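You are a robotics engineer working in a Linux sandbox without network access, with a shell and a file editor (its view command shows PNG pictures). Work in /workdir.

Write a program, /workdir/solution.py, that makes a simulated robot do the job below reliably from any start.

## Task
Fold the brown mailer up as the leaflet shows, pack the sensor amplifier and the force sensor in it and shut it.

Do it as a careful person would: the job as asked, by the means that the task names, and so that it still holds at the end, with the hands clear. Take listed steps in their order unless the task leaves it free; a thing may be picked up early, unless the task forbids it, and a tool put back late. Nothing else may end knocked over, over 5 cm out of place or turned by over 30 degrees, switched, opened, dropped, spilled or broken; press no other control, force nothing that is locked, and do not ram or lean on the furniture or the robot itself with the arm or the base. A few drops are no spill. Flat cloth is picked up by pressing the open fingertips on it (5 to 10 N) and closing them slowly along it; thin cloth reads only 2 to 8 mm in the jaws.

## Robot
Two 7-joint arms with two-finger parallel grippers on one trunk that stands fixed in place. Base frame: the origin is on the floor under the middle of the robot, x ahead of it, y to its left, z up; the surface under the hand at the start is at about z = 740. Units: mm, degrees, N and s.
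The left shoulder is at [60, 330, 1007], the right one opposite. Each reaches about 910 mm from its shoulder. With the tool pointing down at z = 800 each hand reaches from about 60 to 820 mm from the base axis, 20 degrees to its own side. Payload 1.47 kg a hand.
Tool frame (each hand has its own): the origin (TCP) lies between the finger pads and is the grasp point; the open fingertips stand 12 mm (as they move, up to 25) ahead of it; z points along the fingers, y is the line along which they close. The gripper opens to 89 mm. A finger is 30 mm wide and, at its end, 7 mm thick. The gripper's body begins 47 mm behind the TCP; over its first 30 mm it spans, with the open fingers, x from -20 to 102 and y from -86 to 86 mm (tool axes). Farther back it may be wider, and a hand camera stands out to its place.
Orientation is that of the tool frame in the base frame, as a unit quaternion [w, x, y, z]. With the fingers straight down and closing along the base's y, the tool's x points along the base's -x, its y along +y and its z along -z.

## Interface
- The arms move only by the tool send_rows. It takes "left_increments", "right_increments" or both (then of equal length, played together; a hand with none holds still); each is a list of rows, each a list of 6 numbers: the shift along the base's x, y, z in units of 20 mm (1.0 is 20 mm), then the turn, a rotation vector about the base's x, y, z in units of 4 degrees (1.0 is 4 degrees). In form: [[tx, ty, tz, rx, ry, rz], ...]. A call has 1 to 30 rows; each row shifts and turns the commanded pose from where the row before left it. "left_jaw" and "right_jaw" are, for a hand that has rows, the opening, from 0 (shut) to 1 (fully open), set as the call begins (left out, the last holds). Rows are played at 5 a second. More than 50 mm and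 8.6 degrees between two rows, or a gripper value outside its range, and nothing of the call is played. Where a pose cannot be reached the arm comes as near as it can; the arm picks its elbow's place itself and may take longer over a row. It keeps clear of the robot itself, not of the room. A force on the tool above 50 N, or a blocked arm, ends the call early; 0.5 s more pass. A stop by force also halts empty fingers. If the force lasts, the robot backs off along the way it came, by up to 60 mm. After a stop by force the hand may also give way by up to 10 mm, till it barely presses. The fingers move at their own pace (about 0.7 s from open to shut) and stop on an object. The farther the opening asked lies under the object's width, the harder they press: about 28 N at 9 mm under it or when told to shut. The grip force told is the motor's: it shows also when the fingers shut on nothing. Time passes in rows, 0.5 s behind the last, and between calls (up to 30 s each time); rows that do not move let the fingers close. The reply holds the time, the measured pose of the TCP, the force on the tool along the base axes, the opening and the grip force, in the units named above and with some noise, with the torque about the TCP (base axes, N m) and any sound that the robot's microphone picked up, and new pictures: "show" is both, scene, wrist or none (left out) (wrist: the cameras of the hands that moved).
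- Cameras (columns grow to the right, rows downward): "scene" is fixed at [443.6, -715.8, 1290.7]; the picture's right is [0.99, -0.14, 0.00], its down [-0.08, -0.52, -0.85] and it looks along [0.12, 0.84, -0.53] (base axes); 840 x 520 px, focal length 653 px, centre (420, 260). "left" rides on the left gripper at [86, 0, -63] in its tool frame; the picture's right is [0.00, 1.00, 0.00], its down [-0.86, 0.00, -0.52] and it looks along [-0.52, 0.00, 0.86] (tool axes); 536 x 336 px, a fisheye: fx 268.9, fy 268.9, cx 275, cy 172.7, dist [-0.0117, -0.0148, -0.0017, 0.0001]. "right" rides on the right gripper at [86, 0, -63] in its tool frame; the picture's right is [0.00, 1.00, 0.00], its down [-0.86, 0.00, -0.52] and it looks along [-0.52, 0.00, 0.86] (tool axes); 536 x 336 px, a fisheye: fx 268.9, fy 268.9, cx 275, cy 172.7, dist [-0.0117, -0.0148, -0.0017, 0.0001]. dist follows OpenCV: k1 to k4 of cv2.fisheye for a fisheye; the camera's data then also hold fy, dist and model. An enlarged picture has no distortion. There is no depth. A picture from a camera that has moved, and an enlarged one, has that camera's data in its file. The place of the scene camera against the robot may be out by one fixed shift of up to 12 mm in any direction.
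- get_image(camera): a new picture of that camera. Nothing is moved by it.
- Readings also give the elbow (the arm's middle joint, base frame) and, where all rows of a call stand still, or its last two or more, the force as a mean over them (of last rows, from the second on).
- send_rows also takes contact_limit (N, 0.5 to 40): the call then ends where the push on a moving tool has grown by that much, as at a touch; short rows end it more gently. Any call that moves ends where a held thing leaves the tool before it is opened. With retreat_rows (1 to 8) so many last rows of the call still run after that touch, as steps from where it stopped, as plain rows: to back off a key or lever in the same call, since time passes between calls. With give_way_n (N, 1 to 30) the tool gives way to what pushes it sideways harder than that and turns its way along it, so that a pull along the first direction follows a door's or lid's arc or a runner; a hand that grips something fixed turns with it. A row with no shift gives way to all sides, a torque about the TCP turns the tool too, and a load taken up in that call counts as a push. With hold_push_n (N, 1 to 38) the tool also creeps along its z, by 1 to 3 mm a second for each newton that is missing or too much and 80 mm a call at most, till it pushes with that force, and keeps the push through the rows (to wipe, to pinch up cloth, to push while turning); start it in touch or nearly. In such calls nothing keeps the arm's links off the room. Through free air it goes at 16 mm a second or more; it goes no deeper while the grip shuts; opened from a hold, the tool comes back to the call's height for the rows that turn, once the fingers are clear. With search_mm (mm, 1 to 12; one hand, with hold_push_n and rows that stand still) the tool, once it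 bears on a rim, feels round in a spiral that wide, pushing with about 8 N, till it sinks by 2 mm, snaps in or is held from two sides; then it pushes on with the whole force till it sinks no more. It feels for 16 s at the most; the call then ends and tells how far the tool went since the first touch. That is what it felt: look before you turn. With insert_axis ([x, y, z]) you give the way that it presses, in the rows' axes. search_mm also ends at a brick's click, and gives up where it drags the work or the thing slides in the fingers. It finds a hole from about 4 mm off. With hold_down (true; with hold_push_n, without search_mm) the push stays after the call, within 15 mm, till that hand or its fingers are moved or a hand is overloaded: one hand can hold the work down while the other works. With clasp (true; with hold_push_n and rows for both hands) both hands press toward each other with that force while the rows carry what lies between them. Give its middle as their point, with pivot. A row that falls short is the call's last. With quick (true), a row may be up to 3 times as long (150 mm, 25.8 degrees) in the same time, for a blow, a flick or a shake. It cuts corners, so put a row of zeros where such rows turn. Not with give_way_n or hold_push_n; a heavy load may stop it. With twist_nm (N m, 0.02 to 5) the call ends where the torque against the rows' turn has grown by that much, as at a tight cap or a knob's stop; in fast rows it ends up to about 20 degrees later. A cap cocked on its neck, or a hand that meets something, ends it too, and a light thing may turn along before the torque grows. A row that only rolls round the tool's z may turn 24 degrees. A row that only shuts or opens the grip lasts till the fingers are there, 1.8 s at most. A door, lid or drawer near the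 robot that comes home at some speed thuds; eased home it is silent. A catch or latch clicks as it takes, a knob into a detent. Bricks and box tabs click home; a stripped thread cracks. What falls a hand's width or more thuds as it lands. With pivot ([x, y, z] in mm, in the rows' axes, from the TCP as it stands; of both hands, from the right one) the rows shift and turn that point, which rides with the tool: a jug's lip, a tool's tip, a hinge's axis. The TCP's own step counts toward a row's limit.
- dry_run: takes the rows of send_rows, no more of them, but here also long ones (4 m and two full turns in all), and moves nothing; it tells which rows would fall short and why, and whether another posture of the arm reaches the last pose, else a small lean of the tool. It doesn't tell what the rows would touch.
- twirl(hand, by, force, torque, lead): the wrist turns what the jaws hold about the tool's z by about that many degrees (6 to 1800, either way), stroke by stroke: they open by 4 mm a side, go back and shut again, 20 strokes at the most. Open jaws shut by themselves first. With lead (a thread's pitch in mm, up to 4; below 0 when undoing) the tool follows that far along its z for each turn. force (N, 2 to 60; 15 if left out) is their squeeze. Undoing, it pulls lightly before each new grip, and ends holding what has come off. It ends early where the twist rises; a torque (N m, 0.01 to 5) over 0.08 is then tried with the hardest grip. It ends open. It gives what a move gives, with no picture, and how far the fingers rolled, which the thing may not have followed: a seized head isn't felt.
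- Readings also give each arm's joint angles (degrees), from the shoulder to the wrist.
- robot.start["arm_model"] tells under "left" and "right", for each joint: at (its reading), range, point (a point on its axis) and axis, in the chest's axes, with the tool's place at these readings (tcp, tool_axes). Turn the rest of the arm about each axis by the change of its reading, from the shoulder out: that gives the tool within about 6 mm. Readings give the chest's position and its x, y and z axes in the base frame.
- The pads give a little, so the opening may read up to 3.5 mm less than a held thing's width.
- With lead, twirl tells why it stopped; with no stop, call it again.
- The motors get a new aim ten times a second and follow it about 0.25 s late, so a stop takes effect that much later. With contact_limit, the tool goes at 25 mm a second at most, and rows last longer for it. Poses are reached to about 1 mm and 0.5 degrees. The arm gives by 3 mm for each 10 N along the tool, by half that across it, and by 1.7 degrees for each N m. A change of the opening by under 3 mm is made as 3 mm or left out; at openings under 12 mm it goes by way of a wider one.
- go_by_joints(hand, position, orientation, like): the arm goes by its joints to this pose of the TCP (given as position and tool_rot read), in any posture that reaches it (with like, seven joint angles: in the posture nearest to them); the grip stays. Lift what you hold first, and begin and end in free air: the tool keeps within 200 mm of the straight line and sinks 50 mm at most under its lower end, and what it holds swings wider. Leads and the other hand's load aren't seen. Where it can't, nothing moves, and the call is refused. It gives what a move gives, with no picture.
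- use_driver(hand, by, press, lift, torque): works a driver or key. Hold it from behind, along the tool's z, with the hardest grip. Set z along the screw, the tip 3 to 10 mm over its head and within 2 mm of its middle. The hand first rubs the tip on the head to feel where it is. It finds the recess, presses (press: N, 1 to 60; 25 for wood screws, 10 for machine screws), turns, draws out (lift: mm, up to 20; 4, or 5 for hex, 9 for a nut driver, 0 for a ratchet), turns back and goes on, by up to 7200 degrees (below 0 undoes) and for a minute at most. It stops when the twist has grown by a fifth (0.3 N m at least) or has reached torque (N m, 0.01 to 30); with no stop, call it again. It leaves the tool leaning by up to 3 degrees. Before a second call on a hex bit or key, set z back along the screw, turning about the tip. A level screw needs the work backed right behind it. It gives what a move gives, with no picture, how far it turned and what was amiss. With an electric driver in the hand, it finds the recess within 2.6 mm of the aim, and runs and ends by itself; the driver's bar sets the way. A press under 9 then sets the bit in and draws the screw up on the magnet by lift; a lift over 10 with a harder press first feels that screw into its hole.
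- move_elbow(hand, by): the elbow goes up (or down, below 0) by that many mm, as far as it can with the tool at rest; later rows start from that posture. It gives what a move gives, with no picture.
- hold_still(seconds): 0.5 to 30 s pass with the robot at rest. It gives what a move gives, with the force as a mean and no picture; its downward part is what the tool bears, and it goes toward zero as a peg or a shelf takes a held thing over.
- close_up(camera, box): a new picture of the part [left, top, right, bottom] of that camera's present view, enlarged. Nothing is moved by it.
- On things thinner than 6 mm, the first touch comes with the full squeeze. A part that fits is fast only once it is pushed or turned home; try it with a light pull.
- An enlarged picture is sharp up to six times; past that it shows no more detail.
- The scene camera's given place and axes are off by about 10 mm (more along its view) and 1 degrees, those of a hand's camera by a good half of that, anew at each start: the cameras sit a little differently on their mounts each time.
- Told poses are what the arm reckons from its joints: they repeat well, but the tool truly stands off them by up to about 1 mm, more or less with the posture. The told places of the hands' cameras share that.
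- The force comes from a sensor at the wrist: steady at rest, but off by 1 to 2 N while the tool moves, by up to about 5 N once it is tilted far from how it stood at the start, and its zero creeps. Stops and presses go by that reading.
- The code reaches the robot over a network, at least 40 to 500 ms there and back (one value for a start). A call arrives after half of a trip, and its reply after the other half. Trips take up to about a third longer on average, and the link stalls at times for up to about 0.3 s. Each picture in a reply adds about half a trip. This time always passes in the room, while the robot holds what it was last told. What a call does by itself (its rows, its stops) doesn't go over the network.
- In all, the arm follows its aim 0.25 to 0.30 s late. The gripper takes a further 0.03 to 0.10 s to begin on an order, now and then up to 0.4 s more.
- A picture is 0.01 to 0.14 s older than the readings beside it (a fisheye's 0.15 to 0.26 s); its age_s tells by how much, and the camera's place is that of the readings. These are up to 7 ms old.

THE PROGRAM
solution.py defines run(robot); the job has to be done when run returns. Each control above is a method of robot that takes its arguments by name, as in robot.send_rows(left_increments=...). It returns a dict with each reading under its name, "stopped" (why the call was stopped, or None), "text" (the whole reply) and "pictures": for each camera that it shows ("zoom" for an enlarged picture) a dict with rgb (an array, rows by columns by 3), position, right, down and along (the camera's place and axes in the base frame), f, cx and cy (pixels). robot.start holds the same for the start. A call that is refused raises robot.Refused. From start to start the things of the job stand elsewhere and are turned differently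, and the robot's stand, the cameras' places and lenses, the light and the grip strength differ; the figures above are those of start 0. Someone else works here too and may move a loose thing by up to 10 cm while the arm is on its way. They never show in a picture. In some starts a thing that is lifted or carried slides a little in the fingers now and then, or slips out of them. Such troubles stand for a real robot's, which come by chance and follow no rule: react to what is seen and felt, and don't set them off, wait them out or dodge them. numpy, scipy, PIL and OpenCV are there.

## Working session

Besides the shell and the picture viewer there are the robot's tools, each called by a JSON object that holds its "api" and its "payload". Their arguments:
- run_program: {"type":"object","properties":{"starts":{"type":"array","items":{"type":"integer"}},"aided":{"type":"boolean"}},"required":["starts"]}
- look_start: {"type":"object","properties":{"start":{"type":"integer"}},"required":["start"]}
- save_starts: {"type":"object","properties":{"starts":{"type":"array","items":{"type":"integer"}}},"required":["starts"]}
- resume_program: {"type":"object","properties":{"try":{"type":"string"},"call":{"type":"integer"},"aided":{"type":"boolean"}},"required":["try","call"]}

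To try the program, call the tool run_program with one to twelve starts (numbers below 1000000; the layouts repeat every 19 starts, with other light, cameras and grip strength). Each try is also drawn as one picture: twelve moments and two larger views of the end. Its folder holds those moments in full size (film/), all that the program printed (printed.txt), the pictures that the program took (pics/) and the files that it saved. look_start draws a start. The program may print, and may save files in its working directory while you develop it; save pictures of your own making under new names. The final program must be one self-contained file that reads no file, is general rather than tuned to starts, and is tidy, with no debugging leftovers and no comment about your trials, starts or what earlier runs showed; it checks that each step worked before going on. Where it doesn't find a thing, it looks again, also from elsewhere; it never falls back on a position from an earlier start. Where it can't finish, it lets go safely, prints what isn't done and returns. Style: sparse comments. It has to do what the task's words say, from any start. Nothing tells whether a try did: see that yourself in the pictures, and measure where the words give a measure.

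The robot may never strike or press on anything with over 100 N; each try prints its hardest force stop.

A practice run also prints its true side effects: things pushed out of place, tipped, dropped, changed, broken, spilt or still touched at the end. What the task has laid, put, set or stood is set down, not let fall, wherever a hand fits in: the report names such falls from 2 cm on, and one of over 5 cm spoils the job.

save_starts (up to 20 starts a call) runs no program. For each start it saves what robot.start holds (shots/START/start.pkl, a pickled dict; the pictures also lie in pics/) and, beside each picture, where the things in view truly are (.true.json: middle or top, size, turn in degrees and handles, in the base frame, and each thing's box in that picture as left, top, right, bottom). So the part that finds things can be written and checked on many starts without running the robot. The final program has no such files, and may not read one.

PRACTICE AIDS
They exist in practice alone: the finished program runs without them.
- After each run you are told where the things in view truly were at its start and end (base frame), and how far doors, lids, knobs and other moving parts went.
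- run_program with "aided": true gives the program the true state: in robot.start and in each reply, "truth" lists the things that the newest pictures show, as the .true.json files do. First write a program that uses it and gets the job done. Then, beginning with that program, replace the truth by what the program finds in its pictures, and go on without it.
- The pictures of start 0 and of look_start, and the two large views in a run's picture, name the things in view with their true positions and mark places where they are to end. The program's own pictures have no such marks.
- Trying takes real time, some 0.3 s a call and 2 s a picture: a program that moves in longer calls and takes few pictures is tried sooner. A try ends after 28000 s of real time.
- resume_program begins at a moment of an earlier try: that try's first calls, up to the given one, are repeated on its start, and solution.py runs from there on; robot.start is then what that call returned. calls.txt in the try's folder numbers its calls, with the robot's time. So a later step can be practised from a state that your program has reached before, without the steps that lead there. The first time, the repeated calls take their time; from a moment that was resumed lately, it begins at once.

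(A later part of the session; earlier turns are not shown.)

```bash
cd /workdir; ls; wc -l core.py see.py fold.py lid.py pack.py job.py devx.py; cat rp.sh ex.sh
```

```text
core.py
dev.py
devx.py
e1.py
e10.py
e2.py
e3.py
e4.py
e5.py
e6.py
e7.py
e8.py
e9.py
ev.py
ex.sh
fk.py
fold.py
geo.py
gr.py
job.py
lay.py
lid.py
mk.py
mock.py
model.py
mont.py
old
outl.py
pack.py
pics
rect.py
rp.sh
runs
see.py
shots
solution.py
start0
t1.py
t10.py
t11.py
t12.py
t13.py
t14.py
t2.py
t3.py
t4.py
t5.py
t6.py
t7.py
t8.py
t9.py
truth.json
v
vt.py
x1.py
x2.py
x3.py
x4.py
x5.py
xa.py
zm.py
  226 core.py
  332 see.py
  391 fold.py
  136 lid.py
  158 pack.py
  146 job.py
  115 devx.py
 1504 total
# sh rp.sh [first last [rundir]] : development build
cat core.py see.py fold.py lid.py pack.py job.py devx.py > solution.py
if [ -n "$1" ]; then echo "Dev.FIRST,Dev.LAST=$1,$2" >> solution.py; fi
if [ -n "$3" ]; then echo "Dev.STATE='$(cat $3/state$1.txt)'" >> solution.py; python3 -c "
import pickle,base64;print('resume at call',pickle.loads(base64.b64decode(open('$3/state$1.txt').read()))['n'])"; fi
python3 -m pyflakes solution.py 2>/dev/null; python3 -c "import solution"
# sh ex.sh xN.py [first last rundir]
cat core.py see.py fold.py lid.py pack.py job.py devx.py $1 > solution.py
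if [ -n "$2" ]; then echo "Dev.FIRST,Dev.LAST=$2,$3" >> solution.py; fi
if [ -n "$4" ]; then echo "Dev.STATE='$(cat $4/state$2.txt)'" >> solution.py; python3 -c "
import pickle,base64;print('resume at call',pickle.loads(base64.b64decode(open('$4/state$2.txt').read()))['n'])"; fi
python3 -m pyflakes solution.py 2>/dev/null | grep -v redefinition; python3 -c "import solution"
```

```bash
cd /workdir; cat core.py; cat job.py; cat devx.py
```

```text
"""Fold the brown mailer, pack the amplifier and the force sensor in it, and shut it."""
from contextlib import suppress

import cv2
import numpy as np
from scipy import ndimage
from scipy.spatial.transform import Rotation

LEFT, RIGHT = "left", "right"
SIDE = {LEFT: 1, RIGHT: -1}
OTHER = {LEFT: RIGHT, RIGHT: LEFT}
FINGERS_DOWN = np.diag([-1.0, 1.0, -1.0])
UP = np.array([0.0, 0.0, 1.0])
FULL = 89.0
PLATE = 6.5
CARD = 1.9
TABLE = 740.0
POSTURE = [15, -10, -5, 120, 0, 70, -75]
LENS, SIGHT = np.array([86.0, 0.0, -63.0]), np.array([-0.358, 0.0, 0.934])


class Unfinished(Exception):
    pass


class Blocked(Unfinished):
    pass


def sin(deg):
    return np.sin(np.radians(deg))


def cos(deg):
    return np.cos(np.radians(deg))


def turn(vector_deg):
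    return Rotation.from_rotvec(vector_deg, degrees=True).as_matrix()


def turn_between(a, b):
    return Rotation.from_matrix(b @ a.T).as_rotvec(degrees=True)


def about_z(deg):
    return turn([0, 0, deg])


def tip_ahead(width):
    """How far the fingertips stand ahead of the TCP at this opening."""
    return np.sqrt(55.0 ** 2 - (width / 2 - 9) ** 2) - 29.8


def tip_reach(rot, direction, width=0.0):
    """How far the fingertips stand out from their middle in that direction."""
    x, y, z = rot.T @ direction
    return 12 * abs(x) + (width / 2 + PLATE) * abs(y) + 4 * (np.hypot(x, z) - z)


def attitude(yaw, lean=0.0, toward=0.0):
    """Fingers down, rolled by yaw, the wrist leaning toward a compass direction."""
    return turn([-lean * sin(toward), lean * cos(toward), 0]) @ about_z(yaw) @ FINGERS_DOWN


def split_attitude(hand, rot):
    """Yaw (within the wrist's range), lean and its direction; the inverse of attitude."""
    up = -rot[:, 2]
    lean, toward = np.degrees(np.arccos(np.clip(up[2], -1, 1))), np.degrees(np.arctan2(up[1], up[0]))
    flat = rot.T @ attitude(0, lean, toward)
    yaw = np.degrees(np.arctan2(flat[1, 0], flat[0, 0]))
    return SIDE[hand] * ((SIDE[hand] * yaw + 70) % 360 - 70), lean, toward


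def blend(hand, a, b, t):
    (ya, la, ta), (yb, lb, tb) = split_attitude(hand, a[1]), split_attitude(hand, b[1])
    lean = (1 - t) * la * np.array([cos(ta), sin(ta)]) + t * lb * np.array([cos(tb), sin(tb)])
    rot = attitude(ya + t * (yb - ya), np.hypot(*lean), np.degrees(np.arctan2(lean[1], lean[0])))
    tip = (1 - t) * (a[0] + 24 * a[1][:, 2]) + t * (b[0] + 24 * b[1][:, 2])
    return tip - 24 * rot[:, 2], rot


def raised(pose, by):
    return pose[0] + by * UP, pose[1]


def spare_reach(hand, pose):
    """How much farther the arm could stretch at this pose."""
    along = pose[1][:, 2]
    wrist = pose[0] - 247 * along - [60, 330 * SIDE[hand], 1007]
    return 640 - np.hypot(wrist @ along, np.linalg.norm(np.cross(wrist, along)) - 76)


def increments(poses):
    return np.array([np.r_[(b[0] - a[0]) / 20, turn_between(a[1], b[1]) / 4] for a, b in zip(poses, poses[1:])])


class Arms:
    """Turns poses (TCP position, rotation matrix) into rows and keeps track of the commanded poses."""

    def __init__(self, robot):
        self.robot = robot
        self.reading = dict(robot.start)
        self.aim = {hand: self.pose(hand) for hand in SIDE}
        self.clicks = 0

    def note(self, reply):
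        self.reading.update(reply)
        self.clicks += any("heard" in line and "click" in line for line in reply["text"].splitlines())

    def pose(self, hand):
        w, x, y, z = self.reading[hand + "_tool_rot"]
        return np.array(self.reading[hand + "_position"], float), Rotation.from_quat([x, y, z, w]).as_matrix()

    def force(self, hand):
        return np.array(self.reading[hand + "_ft_force"], float)

    def width(self, hand):
        return self.reading[hand + "_gripper_width"]

    def shifted(self, hand, by):
        return self.aim[hand][0] + by, self.aim[hand][1]

    def subdivide(self, paths, step):
        poses = {hand: [self.aim[hand]] for hand in paths}
        for i in range(max(map(len, paths.values()))):
            ends = {hand: (poses[hand][-1], path[min(i, len(path) - 1)]) for hand, path in paths.items()}
            count = 1
            while True:
                legs = {hand: [a] + [blend(hand, a, b, k / count) for k in range(1, count)] + [b] for hand, (a, b) in ends.items()}
                rows = np.vstack([increments(leg) for leg in legs.values()])
                size = (np.linalg.norm(rows.reshape(-1, 2, 3), axis=2) / [step / 20, 2.1]).max()
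                if size <= 1.001:
                    break
                count = max(count + 1, int(count * size))
            for hand, leg in legs.items():
                poses[hand] += leg[1:]
        return {hand: path[1:] for hand, path in poses.items()}

    def move(self, paths, jaws=None, step=40.0, **options):
        """Plays the paths of one or both hands together; tells whether they ran to their end."""
        jaws = jaws or {}
        paths = {hand: path if isinstance(path, list) else [path] for hand, path in paths.items()}
        for hand in jaws:
            paths.setdefault(hand, [self.aim[hand]])
        options.update({hand + "_jaw": min(1.0, width / FULL) for hand, width in jaws.items()})
        restarts = 0
        while any(paths.values()):
            paths = self.subdivide(paths, step)
            batch = {hand: path[:30] for hand, path in paths.items()}
            rows = {hand + "_increments": increments([self.aim[hand]] + part).tolist() for hand, part in batch.items()}
            self.note(self.robot.send_rows(**rows, **options))
            stopped, pushing = self.reading["stopped"], "hold_push_n" in options
            if stopped:
                self.aim.update({hand: self.pose(hand) for hand in batch})
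                if "as was asked" in stopped:
                    return False
                # Open fingers that were merely pushed apart also count as having let something go.
                if "left the tool" not in stopped or restarts == 3:
                    raise Blocked("a hand ran into something")
                restarts += 1
                misses = sum(np.linalg.norm([pose[0] - self.aim[hand][0] for pose in part], axis=1) for hand, part in batch.items())
                paths = {hand: path[int(np.argmin(misses)):] for hand, path in paths.items()}
            elif all([self.settle(hand, part[-1], pushing) for hand, part in batch.items()]):
                paths = {hand: path[30:] for hand, path in paths.items()}
            elif restarts >= 2:
                return False
            else:
                restarts += 1
                paths = {hand: path[len(batch[hand]) - 1:] for hand, path in paths.items()}
        return True

    def settle(self, hand, goal, pushing):
        """Works out the commanded pose after a call; tells whether the hand got to its goal."""
        position, rot = self.pose(hand)
        miss, twist = position - goal[0], turn_between(goal[1], rot)
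        if pushing:
            self.aim[hand] = position - self.force(hand) * [0.15, 0.15, 0.3], goal[1]
        elif hand + " hand out of reach" in self.reading["text"] or np.linalg.norm(miss) > 12 or np.linalg.norm(twist) > 8:
            self.aim[hand] = position, rot
            return np.linalg.norm(miss) < 2 and np.linalg.norm(twist) < 2
        elif np.linalg.norm(self.force(hand)) < 1.5:
            self.aim[hand] = goal[0] + 0.5 * miss, turn(0.5 * twist) @ goal[1]
        else:
            self.aim[hand] = goal
        return True

    def go_by_joints(self, hand, pose):
        """Goes there in the usual posture, whichever way the wrist was wound."""
        x, y, z, w = Rotation.from_matrix(pose[1]).as_quat()
        self.note(self.robot.go_by_joints(hand=hand, position=list(pose[0]), orientation=[w, x, y, z], like=POSTURE))
        self.aim[hand] = self.pose(hand)

    def wait(self, seconds):
        for done in np.arange(0, seconds, 30):
            self.note(self.robot.hold_still(seconds=float(min(30, seconds - done))))

    def grip(self, hand, width):
        self.move({}, {hand: width})

    def press(self, hand, force, path=None, along=(0, 0, -1), rows=5, **options):
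        path = path or [self.aim[hand]] * rows
        return self.move({hand: path}, hold_push_n=force, insert_axis=[float(x) for x in along], **options)

    def let_up(self, hand):
        """Ends a press. Its aim lies some way under the surface, so the hand rises straight."""
        self.move({hand: self.shifted(hand, 26 * UP)}, step=20)
        self.aim[hand] = self.pose(hand)

    def back_off(self, hand, by):
        return self.move({hand: self.shifted(hand, -by * self.aim[hand][1][:, 2])})

    def let_go(self):
        """Sets down what the hands carry, opens them and draws them back and up."""
        for hand in sorted(SIDE, key=lambda hand: -self.pose(hand)[0][2]):
            position, rot = self.aim[hand] = self.pose(hand)
            wide = self.width(hand) > 30
            with suppress(Blocked):
                if wide and self.reading[hand + "_grasp_force"] > 10:
                    self.move({hand: (np.r_[position[:2], TABLE + 20], rot)}, step=5, contact_limit=4)
                self.grip(hand, FULL if wide else self.width(hand) + 12)
            with suppress(Blocked):
                if self.aim[hand][0][2] < TABLE + 140:
                    self.back_off(hand, 70)
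                    self.move({hand: self.shifted(hand, [0, 60 * SIDE[hand], 60])})



WORK = np.array([470.0, -55.0, 0.0])
BLANK = [panel[3] for panel in PANELS.values()]
HANDS_ROOM = strip(-135, 130, -310, 310)
TABLE_LOOKS = [(560, -35, 165, 0, 5, 0, 390), (670, -45, 200, 0, 5, 180, 330)]
SPARE_LOOKS = [(440, -45, 230, 0, 10, 0, 380), (600, -45, 330, 0, 0, 0, 350), (720, -45, 140, 0, 12, 180, 350)]


class Job:
    def __init__(self, robot):
        self.arms, self.box = Arms(robot), Box()
        self.eyes = Eyes(self.arms)
        self.walls, self.packer, self.lid = (kind(self.arms, self.eyes, self.box) for kind in (Walls, Packer, Lid))
        self.items = Item("sensor amplifier", amplifiers, 42, 41, 55), Item("force sensor", force_sensors, 50, 25, 30)
        self.table = None

    def survey(self):
        """Finds the flat blank, the items and the bare table. The blank also shows how the cameras sit."""
        for attempt in range(4):
            views = [view for look in TABLE_LOOKS + SPARE_LOOKS[:attempt] for view in self.eyes.look_at_table(*look)]
            place = search_blank(views)
            x, y = np.clip(place[:2] + 50 * about_z(place[2])[:2, 0], (450, -130), (570, 80))
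            views += self.eyes.look_at_table(x, y, 0, 90, 45, 90, 280) + self.eyes.look_at_table(x, y, 140, 180, 0, 0, 170)
            self.box.place, _, share = fit_mailer(views, place, {}, mounts=list(self.eyes.mounts.values()))
            for item in self.items:
                item.spot = item.see(views)
                DEV.item(item)
            DEV.compare(self.box.place, {}, (), share, views)
            if share > 0.5 and all(item.spot is not None for item in self.items):
                self.table = TableMap(views)
                # From here on the mailer is seen from the sides, as in these two pictures.
                for view in views[-4:-2]:
                    view.mount += view.pose_error
                return
        raise Unfinished("the blank and the two items were not all found")

    def packing_place(self):
        """Well on the table, and near its free right side, so that the left forearm has room too."""
        return np.array([np.clip(self.table.front_edge + 62, WORK[0], 510), np.clip(self.table.right_edge + 285, -115, WORK[1]), 0])

    def unwind(self):
        for hand in sorted(SIDE, key=lambda hand: SIDE[hand] * self.arms.aim[hand][0][1]):
            self.arms.go_by_joints(hand, (np.array([440, 270 * SIDE[hand], 1000.0]), attitude(90 * SIDE[hand])))

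    def lay_out(self):
        """Slides the blank to where both hands reach it and clears the room around it."""
        for _ in range(10):
            self.unwind()
            self.survey()
            self.walls.travel({hand: raised(self.arms.aim[hand], 100) for hand in SIDE})
            table, place = self.table, self.box.place
            in_place = np.all(np.abs(place - WORK) < (22, 22, 10))
            room = table.clearance([place if in_place else WORK, WORK, self.packing_place()], BLANK + [HANDS_ROOM])
            path = room if in_place else table.clearance(np.linspace(place, WORK, 12), BLANK)
            blank = table.clearance([place], BLANK)

            def hinders(item):
                cell = table.cell(item.spot)
                if in_place:
                    return room[cell] < item.room or self.packer.plan_grasp(item)[2] != PACKING_LEAN
                rides_along = blank[cell] < -8 and np.linalg.norm(item.spot[:2] - place[:2]) > 110 + item.radius
                return path[cell] < item.room and not rides_along

            in_way = list(filter(hinders, self.items))
            for item in in_way:
                apart = [np.linalg.norm(table.points[..., :2] - other.spot[:2], axis=2) > 120 for other in self.items if other is not item]
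                self.packer.park(item, table, (path > item.room + 6) & apart[0], room < item.room + 6)
            if in_way:
                self.walls.travel({hand: raised(self.arms.aim[hand], 100) for hand in SIDE})
            elif in_place:
                return self.unwind()
            else:
                self.walls.drag(WORK)
        raise Unfinished("the blank could not be brought within reach")

    def raise_walls(self):
        walls = self.walls
        for _ in range(3):
            if walls.raise_front(RIGHT):
                break
            walls.travel({hand: raised(self.arms.aim[hand], 100) for hand in SIDE})
            self.lay_out()
        else:
            raise Unfinished("the front wall would not come up")
        walls.carry(RIGHT, WORK)
        walls.measure([LEFT], ("front",))
        walls.fold_until("back", 64, lambda: walls.swing(RIGHT), [LEFT], ("lid",))
        walls.fold_until("front", 76, lambda: walls.crease_front(RIGHT), [LEFT], ("back", "lid"))
        walls.pinch_front(RIGHT)
        walls.carry(RIGHT, self.packing_place())

    def fold_ears(self):
        walls = self.walls
        for hand in (LEFT, RIGHT):
            walls.pinch_front(OTHER[hand])
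            walls.measure([hand], ("back", "lid"))
            walls.fold_until(hand + " back ear", 68, lambda: walls.fold_ear(hand, 1), [hand], ("back", "lid"))
            walls.fold_until(hand + " front ear", 68, lambda: walls.fold_ear(hand, -1), [hand], ("back", "lid"))

    def roll_sides(self):
        walls = self.walls
        walls.fold_until("back", 79, lambda: walls.right_back_wall(RIGHT), [RIGHT], ("lid",))
        for hand in (RIGHT, LEFT):
            walls.pinch_front(OTHER[hand])
            walls.measure([hand], ("back", "lid"))
            walls.roll_side(hand)

    def pack(self):
        first, second = self.items
        self.packer.pack(first, 1)
        self.packer.pack(second, -np.sign(self.box.from_base([*first.spot[:2], 0])[1]))

    def fold_flaps(self):
        lid = self.lid
        lid.fold_until("left wing", 74, lambda: lid.fold_held_wing(LEFT), [LEFT], ("lid",), **HIGH_VIEW)
        lid.fold_until("tuck", 55, lambda: lid.fold_tuck(LEFT), [LEFT], ("lid",), **HIGH_VIEW)
        lid.fold_until("right wing", 74, lambda: lid.fold_free_wing(RIGHT), list(SIDE), ("lid",), **HIGH_VIEW)

    def shut(self):
        lid = self.lid
        lid.fold_until("lid", 70, lambda: lid.close(RIGHT), list(SIDE), **HIGH_VIEW)
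        lid.fold_until("lid", 80, lambda: lid.press_shut(RIGHT), [RIGHT], **LOW_VIEW)


def run(robot):
    job = Job(robot)
    DEV.attach(robot, job)
    steps = [
        ("laying the blank out", job.lay_out),
        ("raising the front and back wall", job.raise_walls),
        ("folding the ears in", job.fold_ears),
        ("rolling the side walls over", job.roll_sides),
        ("packing the amplifier and the force sensor", job.pack),
        ("folding the lid's wings and tuck", job.fold_flaps),
        ("shutting the lid", job.shut),
    ]
    steps = DEV.steps(steps)
    for index, (_, step) in enumerate(steps):
        try:
            step()
        except (Unfinished, robot.Refused) as reason:
            job.arms.let_go()
            print("Stopped because %s. Not done: %s." % (reason, "; ".join(name for name, _ in steps[index:])))
            return
    print("The mailer is folded, packed and shut.")

np.set_printoptions(precision=1, suppress=True, linewidth=200)
from scipy.spatial import cKDTree
def short(n):
    return n[13:].replace('left ', 'L').replace('right ', 'R').replace(' wall', '').replace('wall ', '').replace('front ear', 'fe').replace('back ear', 'be').replace('lid wing', 'wing').replace(' flap', '')
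FIX={'front wall':(-46,0),'back wall':(46.2,0),'left outer wall':(0,80.7),'right outer wall':(0,-80.7)}
def hand_points(w):
    t=tip_ahead(w);B=[((-20,20),(-50,50),(-80,-47)),((-37,37),(-50,50),(-165,-80)),((-57,-30),(-16,16),(-122,-77)),((79,105),(-13,13),(-93,-67)),((-42,42),(-42,42),(-290,-165))]
    for s in (1,-1):
        for x,a,b,d0,d1 in ((14,0,6.5,0,39),(9,0,12.5,7,42),(14,0,18,42,55),(14,10,50,60,72)):
            B.append(((-x,x),sorted((s*(w/2+a),s*(w/2+b))),(t-d1,t-d0)))
    return np.vstack([np.stack(np.meshgrid(*[np.linspace(a,b,2+int((b-a)/14)) for a,b in box]),-1).reshape(-1,3) for box in B])
FIX.update({'lid':(104.2,0)})
import builtins
_dev=open('dev.txt','w') if __name__!='solution' or not __import__('os').path.exists('rp.sh') else None
def print(*a,**k):
    if _dev: builtins.print(*a,file=_dev,flush=True,**k)
    if str(a[0]).startswith(('Stopped','The mailer')) or not _dev: builtins.print(*a,**k)
class Dev:
    FIRST,LAST,STATE=0,9,None
    def attach(s,robot,job):
        import json
        s.r=robot;s.job=job;s.a=arms=job.arms;s.box=job.box;s.T={};s.fresh={};s.gap=s.slack=s.near=999;s.n=0;s.log=open('log.txt','w');s.jl=open('joints.txt','w')
        s.aided='truth' in robot.start
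        for n in('send_rows','hold_still','get_image','go_by_joints','move_elbow'):
            def wrap(n):
                f=getattr(robot,n)
                def g(**k):
                    rep=f(**k);s.n+=1
                    if n=='send_rows': s.jl.write(json.dumps([s.n,rep['left_joint angles'],rep['right_joint angles'],rep['left_elbow'],rep['right_elbow']])+'\n');s.jl.flush()
                    if n=='get_image':
                        for t in rep.get('truth') or []: s.T[t['name']]=t;s.fresh[t['name']]=t
                    else:
                        if n!='hold_still': s.fresh={}
                        extra=[l[:110] for l in rep['text'].split('\n') if l and 'stops so far' not in l and 'trunk or arm so far' not in l and not l.startswith(('left_','right_','clock','chest','left joints','right joints'))]
                        if extra: print('  #%d'%s.n,' | '.join(extra).replace('; the commanded pose is now the measured one','').replace('stopped in ',''))
                    return rep
                return g
            setattr(s,n,wrap(n))
        arms.robot=s
        om=arms.move
        def move(paths,jaws=None,**k):
            s.check(paths,jaws or {})
            ok=om(paths,jaws,**k)
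            if not ok and 'contact_limit' not in k : print('  !! #%d'%s.n,list(paths),(arms.reading['stopped'] or 'astray')[:100],[(arms.pose(h)[0]-(p[-1] if isinstance(p,list) else p)[0]) for h,p in paths.items()])
            return ok
        arms.move=move
    def steps(s,steps):
        import pickle,base64
        job=s.job
        if s.STATE:
            st=pickle.loads(base64.b64decode(s.STATE));job.box.place,job.box.folds=st['place'],st['folds']
            for h in SIDE: job.eyes.mounts[h][:]=st['mounts'][h]
            for i,p in zip(job.items,st['spots']): i.spot=p
            job.arms.aim=st['aim'];s.n=st['n']
            if st['edge']: job.table=type('T',(),dict(zip(('front_edge','right_edge'),np.r_[st['edge'],-265])))
        def wrap(k,name,f):
            def g():
                st=dict(place=job.box.place,folds=job.box.folds,mounts=job.eyes.mounts,spots=[i.spot for i in job.items],aim=job.arms.aim,edge=job.table and (job.table.front_edge,job.table.right_edge),n=s.n)
                open('state%d.txt'%k,'wb').write(base64.b64encode(pickle.dumps(st)))
                print('== %d %s #%d t%.0f'%(k,f.__name__,s.n,s.a.reading['clock']),'gap %.0f slack %.0f'%(s.gap,s.slack));s.gap=s.slack=999
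                f()
            return name,g
        return [wrap(k,*x) for k,x in enumerate(steps)][s.FIRST:s.LAST+1]
    def check(s,paths,jaws):
        if not paths: return
        P=s.a.subdivide({h:p if isinstance(p,list) else [p] for h,p in paths.items()},40)
        H={h:hand_points(jaws.get(h,s.a.width(h))) for h in SIDE}
        for i in range(len(list(P.values())[0])):
            q={h:P[h][i] if h in P else s.a.aim[h] for h in SIDE}
            if np.linalg.norm(q[LEFT][0]-q[RIGHT][0])<330:
                W={h:H[h]@q[h][1].T+q[h][0] for h in SIDE}
                s.gap=min(s.gap,cKDTree(W[LEFT]).query(W[RIGHT],distance_upper_bound=100)[0].min()+s.n*1e-6)
                if s.gap<12 and getattr(s,'warned',0)!=s.n and abs(s.gap-cKDTree(W[LEFT]).query(W[RIGHT])[0].min())<.01: s.warned=s.n;print('  gap #%d row %d %.0f'%(s.n+1,i,s.gap),list(P))
            for h in P: s.slack=min(s.slack,spare_reach(h,q[h]))
    def true_place(s):
        A=[];B=[];m=s.fresh.get('brown mailer')
        for t in s.fresh.values():
            n=t['name'][13:]
            if n in FIX and (n!='lid' or 'back' not in s.box.folds): A.append(FIX[n]);B.append(t['pivot'][:2])
        if m is None: return np.full(3,np.nan)
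        A=np.array(A+[(0,0)],float);B=np.array(B+[m['centre'][:2]],float);a=(m['yaw']+180)%180-90
        if len(A)>2:
            x=A-A.mean(0);y=B-B.mean(0)
            a=np.clip((a+np.degrees(np.arctan2((x[:,0]*y[:,1]-x[:,1]*y[:,0]).sum(),(x*y).sum())))/2,a-.5,a+.5)
        return np.r_[(B-A@about_z(a)[:2,:2].T).mean(0),a]
    def compare(s,place,folds,free,share,views=None):
        import json
        t=s.true_place();A={t['name'][13:].replace(' wall','').replace(' flap','').replace('lid wing','wing'):t['now'] for t in s.fresh.values() if 'now' in t}
        print('#%d'%s.n,place,'err',place-t if s.aided else '','q%.2f'%share,' '.join('%s %.0f'%(n,folds[n])+('/%.0f'%A[n] if n in A else '') for n in free))
        s.log.write(json.dumps(dict(n=s.n,place=list(place),folds=folds,true=list(t),angles=A,prior=[list(s.box.place),s.box.folds],mounts={h:list(m) for h,m in s.job.eyes.mounts.items()}))+'\n');s.log.flush()
        new={short('brown mailer '+n):round(a) for n,a in A.items() if n not in free}
        old=getattr(s,'old',{});ch={n:a for n,a in new.items() if abs(a-old.get(n,0))>1.5};s.old={**old,**ch}
        if ch: print('    ',' '.join('%s %d'%x for x in sorted(ch.items())))
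    def item(s,item):
        t=s.T.get(item.name)
        print('   ',item.name[:6],item.spot,(item.spot-[*t['centre'][:2],0 if item.round else item.spot[2]-((item.spot[2]-t['yaw']+90)%180-90)]) if t and item.spot is not None else '')
    def held(s,item,seen,aim):
        t=s.fresh.get(item.name)
        print('    held',None if seen is None else seen-aim,t and (np.array(t['centre'][:2])-aim[:2],t['tilt']))
    def say(s,*a): print('   ',*a)
    def show(s,tag='',hands=(LEFT,RIGHT)):
        o=[]
        for h in hands:
            p,R=s.a.pose(h);w=s.a.width(h);q=s.box.from_base(p+tip_ahead(w)*R[:,2])
            if q[2]<130: o.append('%s %s F%s w%.1f'%(h[0].upper(),q,about_z(-s.box.place[2])@s.a.force(h),w))
        print('  ',tag,*[' '.join(x.split()) for x in o])
DEV=Dev()
def ang(tag,hand,names=('outer wall','wall top','inner wall')):
    s=DEV;s.fresh={};want=['brown mailer '+hand+' '+n for n in names]+['brown mailer back wall']
    for c in (OTHER[hand],'scene',hand):
        s.get_image(camera=c)
        if all(w in s.fresh for w in want[:-1]): break
    p,R=s.a.pose(hand);w=s.a.width(hand);q=s.box.from_base(p+tip_ahead(w)*R[:,2])
    print('  ',tag,[s.fresh[w]['now'] if w in s.fresh else None for w in want],q,'F',about_z(-s.box.place[2])@s.a.force(hand),'w',w,'g',s.a.reading[hand+'_grasp_force'])
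```

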